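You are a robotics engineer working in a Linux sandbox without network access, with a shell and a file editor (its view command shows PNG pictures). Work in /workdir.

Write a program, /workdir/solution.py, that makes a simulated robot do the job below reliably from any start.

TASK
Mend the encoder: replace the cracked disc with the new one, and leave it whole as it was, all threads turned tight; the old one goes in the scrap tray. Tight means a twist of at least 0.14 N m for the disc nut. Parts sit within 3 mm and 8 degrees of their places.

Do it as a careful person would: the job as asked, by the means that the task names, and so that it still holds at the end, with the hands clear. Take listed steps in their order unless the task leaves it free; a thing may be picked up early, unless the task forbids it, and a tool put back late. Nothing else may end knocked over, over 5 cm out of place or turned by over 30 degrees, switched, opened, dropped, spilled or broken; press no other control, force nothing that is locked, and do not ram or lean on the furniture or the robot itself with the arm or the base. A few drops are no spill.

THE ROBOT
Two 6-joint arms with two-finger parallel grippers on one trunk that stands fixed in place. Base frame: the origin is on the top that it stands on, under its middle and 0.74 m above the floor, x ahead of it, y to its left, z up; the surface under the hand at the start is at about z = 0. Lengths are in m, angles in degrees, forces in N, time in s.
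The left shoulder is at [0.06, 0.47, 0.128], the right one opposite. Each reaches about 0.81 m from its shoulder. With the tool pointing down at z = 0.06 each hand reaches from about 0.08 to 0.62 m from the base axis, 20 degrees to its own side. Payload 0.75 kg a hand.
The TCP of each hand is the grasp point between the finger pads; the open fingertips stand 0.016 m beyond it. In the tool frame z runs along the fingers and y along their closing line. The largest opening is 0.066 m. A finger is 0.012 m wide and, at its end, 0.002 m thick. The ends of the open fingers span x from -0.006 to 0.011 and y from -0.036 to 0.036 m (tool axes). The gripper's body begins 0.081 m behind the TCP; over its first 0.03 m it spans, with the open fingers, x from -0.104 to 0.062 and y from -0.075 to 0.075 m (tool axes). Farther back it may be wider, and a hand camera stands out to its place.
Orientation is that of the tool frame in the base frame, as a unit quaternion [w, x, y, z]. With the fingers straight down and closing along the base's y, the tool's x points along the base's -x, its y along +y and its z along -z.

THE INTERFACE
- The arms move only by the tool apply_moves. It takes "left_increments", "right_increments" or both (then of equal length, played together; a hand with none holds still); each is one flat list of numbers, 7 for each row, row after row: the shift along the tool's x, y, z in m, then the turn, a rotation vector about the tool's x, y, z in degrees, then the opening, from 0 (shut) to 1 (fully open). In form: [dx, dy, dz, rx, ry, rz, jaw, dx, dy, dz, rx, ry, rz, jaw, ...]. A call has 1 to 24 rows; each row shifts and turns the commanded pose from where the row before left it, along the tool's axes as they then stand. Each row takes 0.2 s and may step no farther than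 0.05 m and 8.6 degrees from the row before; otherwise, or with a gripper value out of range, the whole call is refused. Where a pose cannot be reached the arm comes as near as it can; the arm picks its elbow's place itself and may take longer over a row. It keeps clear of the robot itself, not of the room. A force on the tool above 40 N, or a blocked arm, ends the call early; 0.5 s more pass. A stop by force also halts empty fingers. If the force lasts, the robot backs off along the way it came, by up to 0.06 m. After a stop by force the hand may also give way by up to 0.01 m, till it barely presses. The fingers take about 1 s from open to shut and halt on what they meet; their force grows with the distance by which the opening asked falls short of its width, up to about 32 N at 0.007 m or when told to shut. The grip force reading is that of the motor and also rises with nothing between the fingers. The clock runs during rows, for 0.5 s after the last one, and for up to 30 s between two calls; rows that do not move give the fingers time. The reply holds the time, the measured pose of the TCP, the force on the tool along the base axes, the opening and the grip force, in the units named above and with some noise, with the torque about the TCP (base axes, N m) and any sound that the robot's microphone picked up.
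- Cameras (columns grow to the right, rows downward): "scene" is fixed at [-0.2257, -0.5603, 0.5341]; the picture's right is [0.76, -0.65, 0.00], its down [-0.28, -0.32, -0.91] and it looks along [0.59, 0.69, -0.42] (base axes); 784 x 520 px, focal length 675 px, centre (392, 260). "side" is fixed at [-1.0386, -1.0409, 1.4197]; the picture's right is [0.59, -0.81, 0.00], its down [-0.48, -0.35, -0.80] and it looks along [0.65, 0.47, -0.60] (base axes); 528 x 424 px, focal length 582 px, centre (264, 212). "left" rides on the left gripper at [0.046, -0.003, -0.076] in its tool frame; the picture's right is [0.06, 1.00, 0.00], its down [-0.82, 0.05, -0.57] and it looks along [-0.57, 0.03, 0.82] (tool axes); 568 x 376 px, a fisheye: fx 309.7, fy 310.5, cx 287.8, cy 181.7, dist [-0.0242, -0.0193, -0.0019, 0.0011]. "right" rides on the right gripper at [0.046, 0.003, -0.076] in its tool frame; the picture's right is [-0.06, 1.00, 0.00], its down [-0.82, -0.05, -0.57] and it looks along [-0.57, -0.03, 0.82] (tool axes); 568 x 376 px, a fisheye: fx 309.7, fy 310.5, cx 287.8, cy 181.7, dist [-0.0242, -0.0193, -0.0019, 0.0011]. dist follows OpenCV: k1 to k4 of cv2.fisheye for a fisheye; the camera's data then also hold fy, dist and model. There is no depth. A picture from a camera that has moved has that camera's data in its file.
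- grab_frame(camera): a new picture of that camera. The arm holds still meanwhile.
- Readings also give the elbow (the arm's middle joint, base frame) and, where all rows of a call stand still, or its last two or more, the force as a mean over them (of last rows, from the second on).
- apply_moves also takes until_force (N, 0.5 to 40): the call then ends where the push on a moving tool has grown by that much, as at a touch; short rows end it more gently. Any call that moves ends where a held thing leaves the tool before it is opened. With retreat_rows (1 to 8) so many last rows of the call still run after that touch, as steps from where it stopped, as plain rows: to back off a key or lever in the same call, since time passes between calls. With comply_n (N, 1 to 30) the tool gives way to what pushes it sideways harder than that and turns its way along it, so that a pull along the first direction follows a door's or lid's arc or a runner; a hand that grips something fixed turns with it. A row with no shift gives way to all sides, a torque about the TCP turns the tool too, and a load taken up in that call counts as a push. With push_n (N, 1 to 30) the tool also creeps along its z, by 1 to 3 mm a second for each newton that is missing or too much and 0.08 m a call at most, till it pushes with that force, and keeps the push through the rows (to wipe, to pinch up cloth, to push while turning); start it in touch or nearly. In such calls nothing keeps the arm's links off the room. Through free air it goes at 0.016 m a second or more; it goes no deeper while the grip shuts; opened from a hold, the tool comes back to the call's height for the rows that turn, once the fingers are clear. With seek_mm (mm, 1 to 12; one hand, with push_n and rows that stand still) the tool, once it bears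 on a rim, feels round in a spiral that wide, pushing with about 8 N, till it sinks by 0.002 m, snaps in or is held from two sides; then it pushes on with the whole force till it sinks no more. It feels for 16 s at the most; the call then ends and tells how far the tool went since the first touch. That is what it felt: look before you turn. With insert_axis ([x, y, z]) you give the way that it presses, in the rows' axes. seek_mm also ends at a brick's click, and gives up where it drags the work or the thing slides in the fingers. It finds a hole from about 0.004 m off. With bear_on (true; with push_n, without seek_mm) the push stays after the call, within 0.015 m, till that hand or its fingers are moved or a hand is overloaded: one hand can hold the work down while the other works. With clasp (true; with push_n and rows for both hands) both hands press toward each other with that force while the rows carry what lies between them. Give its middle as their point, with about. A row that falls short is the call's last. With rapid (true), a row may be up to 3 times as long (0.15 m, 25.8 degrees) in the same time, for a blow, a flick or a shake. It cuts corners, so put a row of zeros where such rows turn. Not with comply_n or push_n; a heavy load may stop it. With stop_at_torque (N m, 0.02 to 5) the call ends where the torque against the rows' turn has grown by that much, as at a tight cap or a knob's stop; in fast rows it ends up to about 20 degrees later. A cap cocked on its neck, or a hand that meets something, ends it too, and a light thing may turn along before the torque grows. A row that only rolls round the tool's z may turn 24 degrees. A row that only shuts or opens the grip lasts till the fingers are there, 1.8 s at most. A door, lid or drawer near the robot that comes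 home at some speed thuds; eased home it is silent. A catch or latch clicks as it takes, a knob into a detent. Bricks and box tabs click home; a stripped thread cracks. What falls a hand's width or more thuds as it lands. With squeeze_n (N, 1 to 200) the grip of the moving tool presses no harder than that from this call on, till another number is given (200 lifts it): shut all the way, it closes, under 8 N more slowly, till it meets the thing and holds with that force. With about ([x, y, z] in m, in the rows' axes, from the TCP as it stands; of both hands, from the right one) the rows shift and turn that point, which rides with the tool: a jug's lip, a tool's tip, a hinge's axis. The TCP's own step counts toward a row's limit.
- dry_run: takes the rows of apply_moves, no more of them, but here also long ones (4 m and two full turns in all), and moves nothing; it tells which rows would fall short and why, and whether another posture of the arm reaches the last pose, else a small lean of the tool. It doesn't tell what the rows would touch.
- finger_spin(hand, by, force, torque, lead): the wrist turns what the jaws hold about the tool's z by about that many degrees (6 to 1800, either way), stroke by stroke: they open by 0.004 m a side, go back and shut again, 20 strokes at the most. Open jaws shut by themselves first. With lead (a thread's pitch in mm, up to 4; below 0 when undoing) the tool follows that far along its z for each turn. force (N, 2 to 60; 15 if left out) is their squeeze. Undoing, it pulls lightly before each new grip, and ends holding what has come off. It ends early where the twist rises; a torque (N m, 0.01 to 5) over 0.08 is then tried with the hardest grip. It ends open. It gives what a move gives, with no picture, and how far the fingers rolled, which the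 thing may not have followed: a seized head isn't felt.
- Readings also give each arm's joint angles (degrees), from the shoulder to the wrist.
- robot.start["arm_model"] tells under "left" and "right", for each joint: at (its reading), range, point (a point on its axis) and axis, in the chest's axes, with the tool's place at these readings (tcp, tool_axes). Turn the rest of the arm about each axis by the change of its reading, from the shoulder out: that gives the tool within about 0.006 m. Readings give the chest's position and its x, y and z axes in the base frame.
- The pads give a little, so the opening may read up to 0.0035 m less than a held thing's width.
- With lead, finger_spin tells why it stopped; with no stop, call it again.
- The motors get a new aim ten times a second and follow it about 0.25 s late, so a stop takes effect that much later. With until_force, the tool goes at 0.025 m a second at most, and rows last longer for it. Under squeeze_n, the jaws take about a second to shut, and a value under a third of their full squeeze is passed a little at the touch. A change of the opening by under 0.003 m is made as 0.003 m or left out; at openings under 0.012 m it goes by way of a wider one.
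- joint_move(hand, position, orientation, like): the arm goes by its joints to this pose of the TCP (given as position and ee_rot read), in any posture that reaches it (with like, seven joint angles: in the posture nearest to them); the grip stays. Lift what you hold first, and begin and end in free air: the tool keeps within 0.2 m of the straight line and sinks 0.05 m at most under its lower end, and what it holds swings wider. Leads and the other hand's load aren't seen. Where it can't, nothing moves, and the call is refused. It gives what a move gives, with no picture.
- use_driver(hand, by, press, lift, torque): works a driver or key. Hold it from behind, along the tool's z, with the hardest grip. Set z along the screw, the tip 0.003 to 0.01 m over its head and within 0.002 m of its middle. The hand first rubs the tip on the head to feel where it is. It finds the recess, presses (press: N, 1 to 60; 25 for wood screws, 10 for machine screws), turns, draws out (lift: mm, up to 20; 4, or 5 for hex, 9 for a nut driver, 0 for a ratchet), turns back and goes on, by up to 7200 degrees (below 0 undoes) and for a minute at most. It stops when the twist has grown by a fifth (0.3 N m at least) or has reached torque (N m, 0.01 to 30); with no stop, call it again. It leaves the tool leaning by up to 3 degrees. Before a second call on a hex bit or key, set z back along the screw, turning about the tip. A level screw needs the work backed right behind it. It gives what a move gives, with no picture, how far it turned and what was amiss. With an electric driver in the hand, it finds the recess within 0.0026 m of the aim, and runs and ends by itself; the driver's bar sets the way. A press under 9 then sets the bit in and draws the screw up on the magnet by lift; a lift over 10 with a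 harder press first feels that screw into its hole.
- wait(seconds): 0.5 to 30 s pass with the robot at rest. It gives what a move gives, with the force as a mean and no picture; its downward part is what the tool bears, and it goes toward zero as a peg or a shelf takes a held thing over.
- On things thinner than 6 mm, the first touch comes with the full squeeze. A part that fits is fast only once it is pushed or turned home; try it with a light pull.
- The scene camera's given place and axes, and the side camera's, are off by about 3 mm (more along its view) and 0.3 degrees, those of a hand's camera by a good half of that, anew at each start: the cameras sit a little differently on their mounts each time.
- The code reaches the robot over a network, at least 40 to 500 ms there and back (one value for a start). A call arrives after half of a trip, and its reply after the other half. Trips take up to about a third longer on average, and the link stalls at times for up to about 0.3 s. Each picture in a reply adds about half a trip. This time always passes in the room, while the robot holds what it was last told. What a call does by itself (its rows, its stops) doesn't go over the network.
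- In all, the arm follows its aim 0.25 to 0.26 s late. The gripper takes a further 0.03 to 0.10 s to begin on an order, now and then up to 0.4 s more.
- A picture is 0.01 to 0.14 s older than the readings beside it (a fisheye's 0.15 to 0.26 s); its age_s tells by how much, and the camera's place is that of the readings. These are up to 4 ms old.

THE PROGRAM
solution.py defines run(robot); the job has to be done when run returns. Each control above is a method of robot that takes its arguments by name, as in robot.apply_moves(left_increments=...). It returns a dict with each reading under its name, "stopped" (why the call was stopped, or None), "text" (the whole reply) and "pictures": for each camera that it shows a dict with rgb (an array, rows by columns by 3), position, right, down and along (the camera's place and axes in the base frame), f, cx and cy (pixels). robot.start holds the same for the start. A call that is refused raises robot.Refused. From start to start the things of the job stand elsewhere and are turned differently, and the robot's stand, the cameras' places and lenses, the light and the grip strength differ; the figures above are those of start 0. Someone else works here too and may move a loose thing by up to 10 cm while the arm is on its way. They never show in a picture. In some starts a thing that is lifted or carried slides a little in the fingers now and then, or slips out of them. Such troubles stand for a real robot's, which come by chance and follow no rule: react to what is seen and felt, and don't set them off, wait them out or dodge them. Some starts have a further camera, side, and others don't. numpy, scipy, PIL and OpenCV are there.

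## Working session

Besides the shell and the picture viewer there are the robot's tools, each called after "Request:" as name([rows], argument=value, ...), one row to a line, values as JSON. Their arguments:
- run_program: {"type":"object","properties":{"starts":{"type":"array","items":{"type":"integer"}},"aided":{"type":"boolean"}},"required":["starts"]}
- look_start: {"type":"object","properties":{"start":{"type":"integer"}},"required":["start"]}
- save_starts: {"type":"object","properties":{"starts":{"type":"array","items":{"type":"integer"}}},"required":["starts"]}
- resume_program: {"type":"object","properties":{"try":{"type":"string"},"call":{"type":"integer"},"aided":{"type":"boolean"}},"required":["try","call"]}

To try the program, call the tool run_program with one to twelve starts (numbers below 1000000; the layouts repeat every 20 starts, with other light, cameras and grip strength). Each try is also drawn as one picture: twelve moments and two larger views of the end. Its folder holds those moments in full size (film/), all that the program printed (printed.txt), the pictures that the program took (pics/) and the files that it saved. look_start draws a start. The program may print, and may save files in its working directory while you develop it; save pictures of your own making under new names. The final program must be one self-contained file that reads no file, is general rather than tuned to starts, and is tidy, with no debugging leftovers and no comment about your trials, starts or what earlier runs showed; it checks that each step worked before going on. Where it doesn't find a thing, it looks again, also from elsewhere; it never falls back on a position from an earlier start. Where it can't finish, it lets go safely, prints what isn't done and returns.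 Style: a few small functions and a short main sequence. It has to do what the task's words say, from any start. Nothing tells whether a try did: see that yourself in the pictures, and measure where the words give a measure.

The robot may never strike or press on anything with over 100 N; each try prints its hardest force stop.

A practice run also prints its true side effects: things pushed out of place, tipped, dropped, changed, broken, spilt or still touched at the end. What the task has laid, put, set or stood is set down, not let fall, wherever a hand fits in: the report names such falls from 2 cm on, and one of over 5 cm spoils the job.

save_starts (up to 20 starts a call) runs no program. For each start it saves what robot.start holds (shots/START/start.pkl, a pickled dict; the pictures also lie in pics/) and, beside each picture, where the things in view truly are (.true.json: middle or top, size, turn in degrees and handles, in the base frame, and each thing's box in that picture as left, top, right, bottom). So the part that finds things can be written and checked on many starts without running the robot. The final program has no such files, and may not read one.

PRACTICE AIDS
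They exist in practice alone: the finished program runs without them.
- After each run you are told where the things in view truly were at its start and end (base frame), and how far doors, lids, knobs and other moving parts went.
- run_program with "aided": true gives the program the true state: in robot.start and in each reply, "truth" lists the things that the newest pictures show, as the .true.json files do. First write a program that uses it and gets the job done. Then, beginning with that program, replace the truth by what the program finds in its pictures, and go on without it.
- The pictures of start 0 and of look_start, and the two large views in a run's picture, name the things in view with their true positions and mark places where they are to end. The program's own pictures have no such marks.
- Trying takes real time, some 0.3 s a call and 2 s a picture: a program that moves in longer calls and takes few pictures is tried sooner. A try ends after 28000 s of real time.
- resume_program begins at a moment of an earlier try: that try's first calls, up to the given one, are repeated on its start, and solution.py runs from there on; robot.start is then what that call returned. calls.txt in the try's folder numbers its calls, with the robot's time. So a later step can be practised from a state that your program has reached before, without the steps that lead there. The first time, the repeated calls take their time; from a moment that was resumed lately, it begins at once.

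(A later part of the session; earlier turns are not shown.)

```bash
cd /workdir/dev; ls -la; cat p1_geom.py p2_view.py
```

```text
total 120
drwxr-xr-x 2 agent agent  4096 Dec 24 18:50 .
drwxr-xr-x 7 agent agent  4096 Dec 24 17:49 ..
-rw-r--r-- 1 agent agent  1881 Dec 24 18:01 ba0.py
-rw-r--r-- 1 agent agent  3154 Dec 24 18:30 base.py
-rw-r--r-- 1 agent agent  1021 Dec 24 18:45 dbg.py
-rw-r--r-- 1 agent agent  2180 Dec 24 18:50 devwrap.py
-rw-r--r-- 1 agent agent  1072 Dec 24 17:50 e1.py
-rw-r--r-- 1 agent agent   694 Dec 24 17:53 e2.py
-rw-r--r-- 1 agent agent   722 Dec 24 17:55 e3.py
-rw-r--r-- 1 agent agent  1056 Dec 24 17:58 e4.py
-rw-r--r-- 1 agent agent   546 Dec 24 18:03 e5.py
-rw-r--r-- 1 agent agent   412 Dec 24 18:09 e6.py
-rw-r--r-- 1 agent agent   806 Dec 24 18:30 e7.py
-rw-r--r-- 1 agent agent  1142 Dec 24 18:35 e8.py
-rw-r--r-- 1 agent agent   856 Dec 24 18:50 e9.py
-rw-r--r-- 1 agent agent  1233 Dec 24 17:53 kin.py
-rw-r--r-- 1 agent agent   698 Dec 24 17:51 mont.py
-rw-r--r-- 1 agent agent  1671 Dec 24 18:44 p1_geom.py
-rw-r--r-- 1 agent agent 11696 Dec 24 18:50 p2_view.py
-rw-r--r-- 1 agent agent  2973 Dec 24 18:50 p3_models.py
-rw-r--r-- 1 agent agent  8497 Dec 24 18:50 p4_arm.py
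-rw-r--r-- 1 agent agent  3533 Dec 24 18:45 servocal.py
-rw-r--r-- 1 agent agent  2627 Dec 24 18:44 tipcal.py
-rw-r--r-- 1 agent agent   935 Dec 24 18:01 tips0.py
-rw-r--r-- 1 agent agent  1905 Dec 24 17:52 vis.py
"""Replaces the cracked disc of a servo encoder.

The arms are soft and read their pose some degrees wrong, so each precise step is measured with the
hand camera against a model of the servo. Lengths are in m and angles in degrees. A pose is a 4 x 4
matrix, and the origin of a part is the middle of its underside.
"""
import cv2
import numpy as np
from scipy.ndimage import map_coordinates
from scipy.spatial.transform import Rotation


class Trouble(Exception):
    """A step can't be done."""


# ---------------------------------------------------------------- geometry

def pose(place=(0, 0, 0), turn=(0, 0, 0)):
    """The pose at a place, turned by a rotation vector."""
    out = np.eye(4)
    out[:3, :3] = Rotation.from_rotvec(turn, degrees=True).as_matrix()
    out[:3, 3] = place
    return out


def moved(frame, points):
    return np.asarray(points, float) @ frame[:3, :3].T + frame[:3, 3]


def turn_of(matrix):
    return Rotation.from_matrix(matrix[:3, :3]).as_rotvec(degrees=True)


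def tilt_of(frame):
    """The angle between a frame's z and straight up."""
    return np.degrees(np.arccos(np.clip(frame[2, 2], -1, 1)))


def ring(radius, z, count=48):
    angles = np.linspace(0, 2 * np.pi, count, endpoint=False)
    return np.c_[radius * np.cos(angles), radius * np.sin(angles), np.full(count, z)]


def drum(radius, low, high, bevel=0.0):
    return np.vstack([ring(radius, low), ring(radius, high - bevel), ring(radius - bevel, high)])


def block(half_x, half_y, low, high, corner=0.0, bevel=0.0):
    round_ = drum(corner + 1e-6, low, high, bevel)
    return round_ + np.sign(round_ + [1e-9, 1e-9, 0]) * [half_x - corner, half_y - corner, 0]


# ---------------------------------------------------------------- pictures

CELL = 0.002
MAP = np.dstack([*np.meshgrid(np.arange(-0.12, 0.56, CELL), np.arange(-0.56, 0.56, CELL), indexing='ij')])
MAP = np.dstack([MAP, np.zeros(MAP.shape[:2])])
FINGER = np.array([[0.0085, 0, 0.016], [-0.002, 0, 0.016], [0.0085, 0.0025, 0.016], [-0.016, 0, -0.055],
                   [0.0145, 0.03, -0.015], [0.024, 0.05, -0.045], [-0.016, 0.05, -0.06], [0.026, 0, -0.045]])


def colours_of(rgb):
    """Brightness, blue against yellow, and red against green."""
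    r, g, b = np.moveaxis(rgb, -1, 0)
    return np.stack([(r + g + b) / 3, b - (r + g) / 2, r - g], axis=-1)


def bench_colour(pictures):
    """The commonest bright colour at the top of some pictures, where they show the bench."""
    pixels = np.vstack([cv2.blur(p['rgb'].astype(np.float32), (3, 3))[:100, 60:-60].reshape(-1, 3) for p in pictures])
    pixels = pixels[pixels.sum(axis=1) > np.percentile(pixels.sum(axis=1), 35)]
    colour = np.median(pixels, axis=0)
    for width in (0.08, 0.04, 0.04):
        light, blue, red = colours_of(pixels / colour).T
        colour = np.median(pixels[np.hypot(blue, red) < width * light], axis=0)
    return colour


def camera_pose(picture):
    out = pose(picture['position'])
    out[:3, :3] = Rotation.from_matrix(np.c_[picture['right'], picture['down'], picture['along']]).as_matrix()
    return out


class View:
    """A hand camera's picture, with its colours taken relative to the bench's."""

    def __init__(self, picture, bench, tool, mount, gap):
        self.colours = colours_of(cv2.GaussianBlur(picture['rgb'].astype(np.float32), (0, 0), 0.7) / np.float32(bench))
        self.focal = np.array([picture['f'], picture['fy']])
        self.centre = np.array([picture['cx'], picture['cy']]) - 0.5
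        self.dist = np.r_[np.asarray(picture['dist'])[::-1], 1.0]
        self.mount, self.gap = mount, gap
        self.set_tool(tool)
        self.blind = cv2.dilate((picture['rgb'].max(axis=2) < 6).astype(np.uint8), np.ones((7, 7)))
        self.fingers = self.masked([moved(tool, (FINGER + [0, gap / 2, 0]) * [1, side, 1]) for side in (1, -1)])

    def set_tool(self, tool):
        self.tool, self.frame = tool, tool @ self.mount

    def pixels(self, points):
        x = (points - self.frame[:3, 3]) @ self.frame[:3, :3]
        off = np.hypot(x[..., 0], x[..., 1]) + 1e-12
        angle = np.minimum(np.arctan2(off, x[..., 2]), 1.4)
        return x[..., :2] * (angle * np.polyval(self.dist, angle ** 2) / off)[..., None] * self.focal + self.centre

    def on_level(self, pixel, z):
        """Where a pixel's ray meets the level z."""
        flat = (np.asarray(pixel) - self.centre) / self.focal
        angle = off = np.linalg.norm(flat) + 1e-12
        for _ in range(10):
            angle = off / np.polyval(self.dist, angle ** 2)
        ray = self.frame[:3, :3] @ np.r_[flat * np.sin(angle) / off, np.cos(angle)]
        return self.frame[:3, 3] + ray * (z - self.frame[2, 3]) / min(ray[2], -1e-3)

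    def sample(self, image, pixels):
        return map_coordinates(image, [pixels[..., 1], pixels[..., 0]], order=1, mode='nearest')

    def shows(self, points, pixels, behind=(), margin=3):
        """Which points are in the picture, and hidden neither by the fingers nor by these bodies."""
        height, width = self.blind.shape
        u, v = np.round(pixels[..., 0]).astype(int), np.round(pixels[..., 1]).astype(int)
        inside = (u > 2) & (u < width - 3) & (v > 2) & (v < height - 3)
        u, v = u.clip(0, width - 1), v.clip(0, height - 1)
        between = np.abs((points - self.tool[:3, 3]) @ self.tool[:3, 1]) < self.gap / 2 + 0.001
        return inside & (self.masked(behind, margin)[v, u] == 0) & (between | (self.fingers[v, u] == 0))

    def outline(self, body):
        """Points along the outline of a convex body, a few pixels apart."""
        rays = body - self.frame[:3, 3]
        ahead = rays.mean(axis=0) / np.linalg.norm(rays.mean(axis=0))
        side = np.cross(ahead, self.frame[:3, 1])
        flat = np.c_[rays @ side, rays @ np.cross(ahead, side)] / np.maximum(rays @ ahead, 1e-3)[:, None]
        corners = body[cv2.convexHull(flat.astype(np.float32), returnPoints=False)[:, 0]]
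        return self.trace(np.vstack([corners, corners[:1]]))

    def trace(self, line):
        run = np.r_[0, np.cumsum(np.linalg.norm(np.diff(self.pixels(line), axis=0), axis=1))]
        steps = np.linspace(0, run[-1], max(12, int(run[-1] / 3)), endpoint=False)
        return np.stack([np.interp(steps, run, line[:, k]) for k in range(3)], axis=1)

    def from_above(self, z):
        """Brightness and the two tints on the MAP's cells at the level z, and which cells are in sight."""
        points = MAP + [0, 0, z]
        pixels = self.pixels(points).astype(np.float32)
        light, blue, red = np.moveaxis(cv2.remap(cv2.blur(self.colours, (2, 2)), pixels, None, cv2.INTER_LINEAR), -1, 0)
        steep = np.linalg.norm(points - self.frame[:3, 3], axis=-1) < 1.7 * (self.frame[2, 3] - z)
        return light, blue / (light + 0.03), red / (light + 0.03), steep & self.shows(points, pixels)

    def masked(self, bodies, margin=3):
        """The blind mask with what these convex bodies hide added to it."""
        mask = self.blind.copy()
        for body in bodies:
            polygon = [np.round(self.pixels(self.outline(body))).astype(np.int32)]
            cv2.fillPoly(mask, polygon, 1)
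            cv2.polylines(mask, polygon, True, 1, 2 * margin)
        return mask


class Edge:
    """The outline of a convex body, or an open line, with a colour that is higher inside.

    The colour is given by weights on the three of colours_of; without one, any change counts.
    """

    def __init__(self, body, colour=None, step=0.05, behind=(), noise=2.0, closed=True):
        self.body, self.colour, self.step = np.asarray(body, float), colour, step
        self.behind, self.noise, self.closed = behind, noise, closed

    def visible(self, view, frame):
        """The points that are in sight, their pixels and their inward normals."""
        body = moved(frame, self.body)
        points = view.outline(body) if self.closed else view.trace(body)
        pixels = view.pixels(points)
        along = np.gradient(pixels, axis=0)
        normals = along[:, ::-1] * [-1, 1] / (np.linalg.norm(along, axis=1, keepdims=True) + 1e-9)
        normals *= np.sign(np.sum(normals * (pixels.mean(axis=0) - pixels)))
        keep = view.shows(points, pixels, [moved(frame, b) for b in self.behind])
        return points[keep], pixels[keep], normals[keep]

    def rise(self, view, pixels, normals, reach):
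        """How much the colour rises across the pixels, in steps of the brightness round them."""
        change = np.stack([view.sample(view.colours[..., k], pixels + reach * normals)
                           - view.sample(view.colours[..., k], pixels - reach * normals) for k in range(3)], axis=-1)
        step = self.step * (0.1 + view.sample(view.colours[..., 0], pixels).mean(axis=-1, keepdims=True))
        if self.colour is None:
            return np.linalg.norm(change * [1, 2, 2], axis=-1) / step
        return change @ np.asarray(self.colour, float) / step

    def match(self, view, frame, span):
        """The points in sight, where the picture has them, along which normals, and whether it has."""
        points, pixels, normals = self.visible(view, frame)
        offsets = np.arange(-span - 0.5, span + 0.6, 0.5)
        rise = self.rise(view, pixels[:, None] + offsets[:, None] * normals[:, None], normals[:, None], 1.0)
        peaks = (rise[:, 1:-1] >= rise[:, :-2]) & (rise[:, 1:-1] > rise[:, 2:])
        merit = np.where(peaks, rise[:, 1:-1], 0) * np.exp(-0.5 * (offsets[1:-1] / span) ** 2)
        best, rows = merit.argmax(axis=1) + 1, np.arange(len(points))
        before, peak, after = rise[rows, best - 1], rise[rows, best], rise[rows, best + 1]
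        shift = offsets[best] + 0.25 * np.clip((before - after) / (before - 2 * peak + after - 1e-9), -1, 1)
        return points, pixels + shift[:, None] * normals, normals, peaks[rows, best - 1] & (peak > 1)


class Spots:
    """Small dark spots."""

    def __init__(self, points, behind, noise=0.35):
        self.points, self.behind, self.noise = np.asarray(points, float), behind, noise

    def match(self, view, frame, span):
        points = moved(frame, self.points)
        points = points[view.shows(points, view.pixels(points), [moved(frame, b) for b in self.behind], 6)]
        light = np.log(view.colours[..., 0] + 0.05)
        dark = cv2.GaussianBlur(light, (0, 0), 2.4) - cv2.GaussianBlur(light, (0, 0), 1.2)
        steps = np.arange(-span - 1, span + 1.1, 0.25)
        grid = np.stack(np.meshgrid(steps, steps), axis=-1).reshape(-1, 2)
        around = view.pixels(points)[:, None] + grid
        depth = view.sample(dark, around)
        weights = np.maximum(depth - 0.7 * depth.max(axis=1, keepdims=True), 0) + 1e-12
        found = np.sum(around * weights[..., None], axis=1) / weights.sum(axis=1, keepdims=True)
        seen = (depth.max(axis=1) > 0.02) & (np.abs(grid[depth.argmax(axis=1)]).max(axis=1) < span + 0.8)
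        return (np.repeat(points, 2, axis=0), np.repeat(found, 2, axis=0),
                np.tile(np.eye(2), (len(points), 1)), np.repeat(seen, 2))


def about(pivot, change):
    """A small motion: a shift, and a turn about the pivot."""
    return pose(pivot + change[:3], change[3:]) @ pose(-pivot)


def fit(view, marks, frame, spread, spans=(6, 3, 2), pivot=(0, 0, 0)):
    """Moves a model from its expected pose onto the picture.

    spread says by how much each of the six coordinates may be off. Gives the pose and, for each
    mark, the share of its visible points that agree with the picture.
    """
    pivot, spread, change = moved(frame, pivot), np.asarray(spread, float), np.zeros(6)
    for span in spans:
        found = [mark.match(view, about(pivot, change * spread) @ frame, span) for mark in marks]
        points, targets, normals, seen = (np.concatenate(column) for column in zip(*found))
        points = moved(np.linalg.inv(about(pivot, change * spread)), points)
        noise = np.concatenate([np.full(len(f[0]), mark.noise) for mark, f in zip(marks, found)])

        def misses(c):
            return np.sum((view.pixels(moved(about(pivot, c * spread), points)) - targets) * normals, axis=1)

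        for _ in range(4):
            miss = misses(change)
            slopes = np.stack([(misses(change + 1e-3 * unit) - miss) / 1e-3 for unit in np.eye(6)], axis=1)
            weights = seen / noise ** 2 / (1 + (miss / (0.4 * span)) ** 2)
            change -= np.linalg.solve(slopes.T * weights @ slopes + np.eye(6), slopes.T @ (weights * miss) + change)
    agree = np.split(seen & (np.abs(misses(change)) < 1.2), np.cumsum([len(f[0]) for f in found])[:-1])
    return about(pivot, change * spread) @ frame, [a.mean() if len(a) else 0.0 for a in agree]


def search(view, marks, frame, motions, reach=2.0):
    """The pose, out of the expected one moved by each motion, whose edges suit the picture best."""
    score = np.zeros(len(motions))
    for mark in marks:
        points, pixels, normals = mark.visible(view, frame)
        if len(points) > 5:
            keep = slice(None, None, 1 + len(points) // 40)
            points = np.einsum('mij,nj->mni', motions[:, :3, :3], points[keep]) + motions[:, None, :3, 3]
            pixels = view.pixels(points)
            rise = np.clip(mark.rise(view, pixels, normals[keep], reach), 0, 3)
            score += np.mean(rise * view.shows(points, pixels), axis=1)
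    return motions[score.argmax()] @ frame, score.max()
```

```bash
cd /workdir/dev; cat p3_models.py p4_arm.py; cat devwrap.py; cat e9.py; cat dbg.py
```

```text
# ---------------------------------------------------------------- the servo and its parts

FINGERTIP = np.array([[0.0093, 0.012, 0.004], [0.0082, 0.002, 0.016], [0.0082, 0, 0.016],
                      [-0.0017, 0, 0.016], [-0.0038, 0, 0.004]])
MOTOR = block(0.028, 0.028, 0.0402, 0.1, 0.003, 0.0025)
PLATE = block(0.0446, 0.0596, 0, 0.006)
SCREWS = [(x, y, 0.0073) for x in (-0.0361, 0.0361) for y in (-0.0512, 0.0512)]
SHAFT_TOP = 0.135
PITCH = 0.001
TRAY_FLOOR = 0.004


def within(value, low, high, soft=0.06):
    return np.clip(np.minimum(value - low, high - value) / soft + 0.5, 0, 1)


def is_red(light, blue, red):
    return within(red, 0.4, 9)


def is_green(light, blue, red):
    return within(red, -9, -0.2) * within(blue, -9, 0.25)


def is_bench(light, blue, red):
    return within(blue, -0.07, 0.05, 0.03) * within(red, -0.06, 0.06, 0.03) * within(light, 0.42, 9)


def is_blue(light, blue, red):
    return within(blue, 0.3, 9)


def is_brass(light, blue, red):
    return within(blue, -9, -0.4) * within(red, -0.05, 0.4)


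def is_copper(light, blue, red):
    return within(blue, -0.42, -0.1) * within(red, 0.1, 0.4)


def is_steel(light, blue, red):
    grain = cv2.blur(np.abs(light - cv2.blur(light, (5, 5))), (3, 3)) / (light + 0.1)
    return np.maximum(within(blue, 0.04, 9, 0.04), within(grain, 0.04, 9, 0.04)) * within(red, -0.18, 0.1) * within(blue, -0.1, 0.3)


class Part:
    """A round part: its shape and looks, where it is gripped, and where it was last seen."""

    def __init__(self, name, bodies, marks, tint, width, grip, seat, fitted):
        self.name, self.bodies, self.marks, self.tint = name, bodies, marks, tint
        self.width, self.grip, self.seat, self.fitted = width, grip, seat, fitted
        self.radius, _, self.height = np.vstack(bodies).max(axis=0)
        self.place = None


def make_cover():
    body = drum(0.02745, 0, 0.046, 0.0003)
    return Part('cover', [body], [Edge(body, (0, 1, -1), 0.1)], is_blue, 0.055, 0.036, 0.1, True)


def make_nut():
    body = drum(0.01085, 0, 0.014)
    marks = [Edge(body, (0, -1, 0), 0.04), Edge(ring(0.0033, 0.014), (-1, 0, 0), 0.05)]
    return Part('nut', [body], marks, is_brass, 0.0215, 0.0175, 0.127, True)


def make_disc(name, tint, fitted):
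    plate, hub = drum(0.021, 0, 0.0012), drum(0.009, 0.0012, 0.014)
    marks = [Edge(plate, None, 0.06, [hub]), Edge(ring(0.0045, 0.014), None, 0.06),
             Edge(ring(0.009, 0.0137), None, 0.04), Edge(ring(0.0145, 0.0012), (1, 0, 0), 0.04, [hub], 4.0)]
    return Part(name, [plate, hub], marks, tint, 0.018, 0.0195, 0.113, fitted)


def servo_marks(cover_on):
    if cover_on:
        top = [drum(0.02745, 0.1, 0.146, 0.0003)]
    else:
        top = [drum(0.022, 0.105, 0.116), drum(0.012, 0.116, 0.149)]
    marks = [Edge(MOTOR, (-1, 0, 0), 0.1, top), Edge(PLATE, (0, 1, 0), 0.02, [MOTOR] + top, 3.0),
             Spots(SCREWS, [MOTOR] + top)]
    return marks + [Edge(top[0], (0, 1, -1), 0.1)] * cover_on


# ---------------------------------------------------------------- an arm

JOINTS = [0, 1, 3, 4, 5, 6]
FULL_OPENING = 0.066
DEAD_BAND = np.array([0.13, 1.0, 0.25, 0.17, 0.35, 0.22])
SAG = np.array([0, 0.7, -0.2, 0, 0, 0])
STRETCH = 0.59


class Dropped(Trouble):
    """What the hand held has left it."""


def upright(place, yaw=0.0):
    """A pose of the tool with the fingers straight down."""
    return pose(place, (0, 0, yaw)) @ np.diag([-1.0, 1.0, -1.0, 1.0])


class Arm:
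    """An arm, steered in true coordinates.

    Its joints truly stand at their readings plus a bias, which the pictures tell. Each sticks until
    its command leads it by its dead band; lead keeps track of where in that band the command lies.
    """

    def __init__(self, robot, hand):
        self.robot, self.hand = robot, hand
        model, chest = robot.start['arm_model'][hand], np.array(robot.start['chest position'])
        self.zero, self.points = np.array(model['at'])[JOINTS], np.array(model['point'])[JOINTS] + chest
        self.axes = np.array(model['axis'])[JOINTS]
        self.axes /= np.linalg.norm(self.axes, axis=1, keepdims=True)
        self.home = pose(model['tcp'] + chest, turn_of(np.array(model['tool_axes']).T))
        self.shoulder, self.side = self.points[1], np.sign(self.points[1, 1])
        self.bias, self.lead = np.zeros(6), np.zeros(6)
        self.opening, self.held, self.in_hand = FULL_OPENING, None, None
        self.read(robot.start)
        self.bench, self.mount = None, None

    def forward(self, joints):
        """The tool's pose at these joint angles, and how it moves per degree of each."""
        chain, columns = np.eye(4), []
        for point, axis, angle in zip(self.points, self.axes, joints - self.zero):
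            columns.append((moved(chain, point), chain[:3, :3] @ axis))
            chain = chain @ about(point, np.r_[0, 0, 0, axis * angle])
        tool = chain @ self.home
        return tool, np.array([np.r_[np.cross(axis, tool[:3, 3] - point), axis] for point, axis in columns]).T * np.pi / 180

    def inverse(self, target, joints):
        for _ in range(40):
            tool, slopes = self.forward(joints)
            miss = np.r_[target[:3, 3] - tool[:3, 3], np.radians(turn_of(target @ np.linalg.inv(tool)))]
            if np.linalg.norm(miss) < 1e-6:
                break
            step = np.linalg.solve(slopes.T @ slopes + 1e-8 * np.eye(6), slopes.T @ miss)
            joints = joints + step * min(1, 15 / np.abs(step).max())
            joints[2] = max(joints[2], 5)
        return joints

    def read(self, reply):
        w, x, y, z = reply[self.hand + '_ee_rot']
        self.reading = pose(reply[self.hand + '_position'], Rotation.from_quat([x, y, z, w]).as_rotvec(degrees=True))
        self.joints = self.inverse(self.reading, np.array(reply[self.hand + '_joint angles'])[JOINTS])
        self.gap = reply[self.hand + '_finger_gap']
        self.force = np.array(reply[self.hand + '_wrist_force'])
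        self.twist = np.array(reply[self.hand + '_wrist_torque']) @ self.reading[:3, 2]
        self.stopped, self.text = reply['stopped'], reply['text']

    @property
    def tool(self):
        return self.forward(self.joints + self.bias)[0]

    @property
    def place(self):
        return self.tool[:3, 3]

    def reaches(self, target, stretch=STRETCH):
        wrist = moved(target @ np.linalg.inv(self.home), self.points[4])
        return 0.2 < np.linalg.norm(wrist - self.shoulder) < stretch

    def leaned(self, target):
        """The pose, with the tool leaning outward as far as the arm needs to get there."""
        across = np.cross(target[:3, 3] - self.shoulder, [0, 0, 1])
        for angle in range(0, 46, 3):
            out = about(target[:3, 3], np.r_[0, 0, 0, angle * across / np.linalg.norm(across)]) @ target
            if self.reaches(out):
                break
        return out

    def play(self, rows, free=True, **options):
        """Runs rows of six increments and an opening, and notes how far the command then leads."""
        before, command = self.joints, self.joints + self.lead - SAG
        flat = [float(value) for row in rows for value in (*row[:6], np.clip(row[6] / FULL_OPENING, 0, 1))]
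        self.read(self.robot.apply_moves(**{self.hand + '_increments': flat}, **options))
        frame = self.forward(command)[0]
        for row in rows:
            frame = frame @ pose(row[:3], row[3:6])
        self.lead = self.inverse(frame, self.joints) - self.joints + SAG
        if self.stopped:
            self.lead = SAG.copy() if 'measured one' in self.stopped else self.lead.clip(-DEAD_BAND, DEAD_BAND)
        elif free:
            self.lead = self.lead.clip(-DEAD_BAND, DEAD_BAND)
        if self.held and self.gap < self.held.width - 0.006:
            part, self.held = self.held, None
            raise Dropped(f'the {part.name} slipped out of the fingers')

    def shift(self, target, speed=0.04, rest=2, **options):
        """One straight move toward a pose, with the dead bands taken up first."""
        goal = self.inverse(target, self.joints + self.bias) - self.bias
        lead = np.where(np.abs(goal - self.joints) > 0.06, np.sign(goal - self.joints) * DEAD_BAND, self.lead)
        now, taut, end = (self.forward(q - SAG)[0] for q in (self.joints + self.lead, self.joints + lead, goal + lead))
        way, turn = end[:3, 3] - taut[:3, 3], turn_of(end @ np.linalg.inv(taut))
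        count = int(np.ceil(max(np.linalg.norm(way) / speed, np.linalg.norm(turn) / 7, 1e-3)))
        steps = np.r_[np.ones(count), [0.5, 0.2] if np.linalg.norm(way) > 0.015 else []]
        frames = [now] + [pose(now[:3, 3] + 0.5 * (taut - now)[:3, 3], turn_of(taut))] * int(np.linalg.norm((taut - now)[:3, 3]) > 0.04)
        frames += [about(taut[:3, 3], np.r_[way, turn] * share) @ taut for share in np.r_[0, np.cumsum(steps)] / steps.sum()]
        changes = [np.linalg.inv(a) @ b for a, b in zip(frames, frames[1:])] + [np.eye(4)] * rest
        rows = [[*change[:3, 3], *turn_of(change), self.opening] for change in changes]
        for first in range(0, len(rows), 24):
            self.play(rows[first:first + 24], **options)
            if self.stopped:
                break

    def miss(self, target):
        """How far the tool is from a pose: across, in height, and in angle."""
        off = self.place - target[:3, 3]
        return np.hypot(*off[:2]), abs(off[2]), np.linalg.norm(turn_of(target @ np.linalg.inv(self.tool)))

    def go(self, target, across=0.002, height=0.003, angle=2.0, tries=5, **options):
        """Moves until the tool reads to be at the pose."""
        for _ in range(tries):
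            if np.all(np.less(self.miss(target), (across, height, angle))):
                return True
            self.shift(target, **options)
            if self.stopped:
                return False
        return np.all(np.less(self.miss(target), (across, height, angle)))

    def jaws(self, opening, **options):
        self.opening = opening
        self.play([[0, 0, 0, 0, 0, 0, opening]], **options)

    def picture(self):
        return self.robot.grab_frame(camera=self.hand)['pictures'][self.hand]

    def calibrate(self, shots):
        """Learns the bench's colour and, from the fingertips, the camera's true place on the hand."""
        pictures = [picture for picture, _ in shots]
        mounts = [np.linalg.inv(self.forward(joints)[0]) @ camera_pose(picture) for picture, joints in shots]
        self.bench = bench_colour(pictures)
        self.mount = pose(np.median([m[:3, 3] for m in mounts], axis=0), np.median([turn_of(m) for m in mounts], axis=0))
        lightest = dict(pictures[0], rgb=np.max([p['rgb'] for p in pictures], axis=0))
        view = View(lightest, self.bench, np.eye(4), self.mount, self.gap)
        view.fingers[:] = 0
        tips = [Edge((FINGERTIP + [0, self.gap / 2, 0]) * [1, side, 1], (-1, 0, 0), 0.15, noise=1.0, closed=False) for side in (1, -1)]
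        steps = np.arange(-0.006, 0.0061, 0.0005)
        seen, _ = search(view, tips, np.eye(4), np.array([pose((x, y, 0)) for x in steps for y in steps]))
        seen, agree = fit(view, tips, seen, [0.002, 0.002, 0.002, 0, 0, 0], (4, 3, 2))
        if min(agree) > 0.6:
            self.mount = np.linalg.inv(seen) @ self.mount

    def view(self, picture, joints):
        return View(picture, self.bench, self.forward(joints + self.bias)[0], self.mount, self.gap)

    def look(self):
        return self.view(self.picture(), self.joints)



# ---- practice only
import pickle, atexit, time as _time
np.set_printoptions(suppress=True, precision=2, linewidth=220)
DEV = dict(calls=[], views=[], truth={}, clock=0)
class Logged:
    def __init__(s, robot):
        s.robot, s.start, s.Refused = robot, robot.start, robot.Refused
        DEV['start'] = {k: v for k, v in robot.start.items() if k != 'pictures'}
        s.note(robot.start)
    def note(s, r):
        for t in r.get('truth') or []: DEV['truth'][t['name']] = t
        DEV['clock'] = r.get('clock', DEV['clock'])
    def __getattr__(s, name):
        def call(**kw):
            r = getattr(s.robot, name)(**kw); s.note(r)
            DEV['calls'].append((name, kw, {k: v for k, v in r.items() if k != 'pictures'}))
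            extra = [l for l in r['text'].split('\n') if l.startswith(('heard', 'stopped'))]
            if extra: say('  #', len(DEV['calls']), ' | '.join(extra)[:150])
            return r
        return call
def say(*a): print(f"[{DEV['clock']:.0f}s #{len(DEV['calls'])}]", *a)
def true(name):
    t = DEV['truth'].get(name); return t and (t['centre'], t['yaw'], t['tilt'])
_look = Arm.view
def _view(self, picture, joints):
    v = _look(self, picture, joints)
    v.number = len(DEV['views'])
    DEV['views'].append(dict(picture=dict(picture, rgb=cv2.imencode('.png', picture['rgb'])[1]), bench=self.bench, tool=v.tool, mount=self.mount, gap=self.gap, hand=self.hand, joints=joints, bias=self.bias, call=len(DEV['calls']),
                             held=self.held and self.held.name, in_hand=self.in_hand, truth=dict(DEV['truth'])))
    return v
Arm.view = _view
_shift = Arm.shift
DEV['shifts'] = []
def _logged_shift(self, target, *a, **k):
    q0, l0 = self.joints, self.lead; goal = self.inverse(target, self.joints + self.bias) - self.bias
    try: _shift(self, target, *a, **k)
    finally: DEV['shifts'].append(dict(hand=self.hand, q0=q0, lead0=l0, goal=goal, q1=self.joints, lead1=self.lead, off=self.place - target[:3, 3], k=k, stopped=self.stopped, call=len(DEV['calls']), F=self.force))
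Arm.shift = _logged_shift
_run = run
def run(robot):
    try: _run(Logged(robot))
    finally: pickle.dump(DEV, open('dev.pkl', 'wb'))
def run(robot):
    rng=np.random.default_rng(0)
    arms=[Arm(robot,h) for h in ('right','left')]
    for a in arms: a.shift(upright((0.25,0.33*a.side,0.28)))
    for a in arms:
        shots=[]
        for x in (0.29,0.19,0.09):
            a.shift(upright((x,0.13*a.side,0.27)), rest=3); shots.append((a.picture(),a.joints))
        a.calibrate(shots); say(a.mount[:3,3]*1000, a.bench)
        for s in shots: a.view(*s)
        a.shift(upright((0.25,0.33*a.side,0.28)))
    for a in arms:
      for base in ((0.25,0.04*a.side,0.2),) if a.side>0 else ((0.25,-0.04,0.19),(0.15,-0.25,0.12)):
        for k in range(6):
            T=upright(np.array(base)+rng.normal(size=3)*[.002,.002,.004]+[0,0,0.01*(k%2)])
            ok=a.go(T,0.0005,0.001,0.6,tries=6); say(a.hand,ok,np.array(a.miss(T))*[1000,1000,1])
      a.shift(upright((0.2,0.25*a.side,0.25)))
from PIL import Image
import pickle
np.set_printoptions(suppress=True,precision=2,linewidth=220)
def overlay(rgb,v,items,sc=3,gamma=0.8):
    im=cv2.resize((255*(rgb/255.)**gamma).astype(np.uint8),None,fx=sc,fy=sc,interpolation=cv2.INTER_CUBIC)
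    for marks,F in items:
        for m in marks:
            if isinstance(m,Spots): px=v.pixels(moved(F,m.points))
            else: px=m.visible(v,F)[1]
            for p in px: cv2.circle(im,tuple(np.round(((p+.5)*sc-.5)*16).astype(int).tolist()),14,(255,0,0),-1,cv2.LINE_AA,4)
    cs,_=cv2.findContours(cv2.resize(v.blind,None,fx=sc,fy=sc,interpolation=cv2.INTER_NEAREST),cv2.RETR_LIST,cv2.CHAIN_APPROX_NONE); cv2.drawContours(im,cs,-1,(0,255,255),1)
    return im
def sheet(ims,cols,out='/tmp/a.png'):
    h=max(i.shape[0] for i in ims); w=max(i.shape[1] for i in ims)
    W=np.zeros((h*((len(ims)+cols-1)//cols),w*cols,3),np.uint8)
    for k,i in enumerate(ims): W[(k//cols)*h:(k//cols)*h+i.shape[0],(k%cols)*w:(k%cols)*w+i.shape[1]]=i
    Image.fromarray(W).save(out)
```

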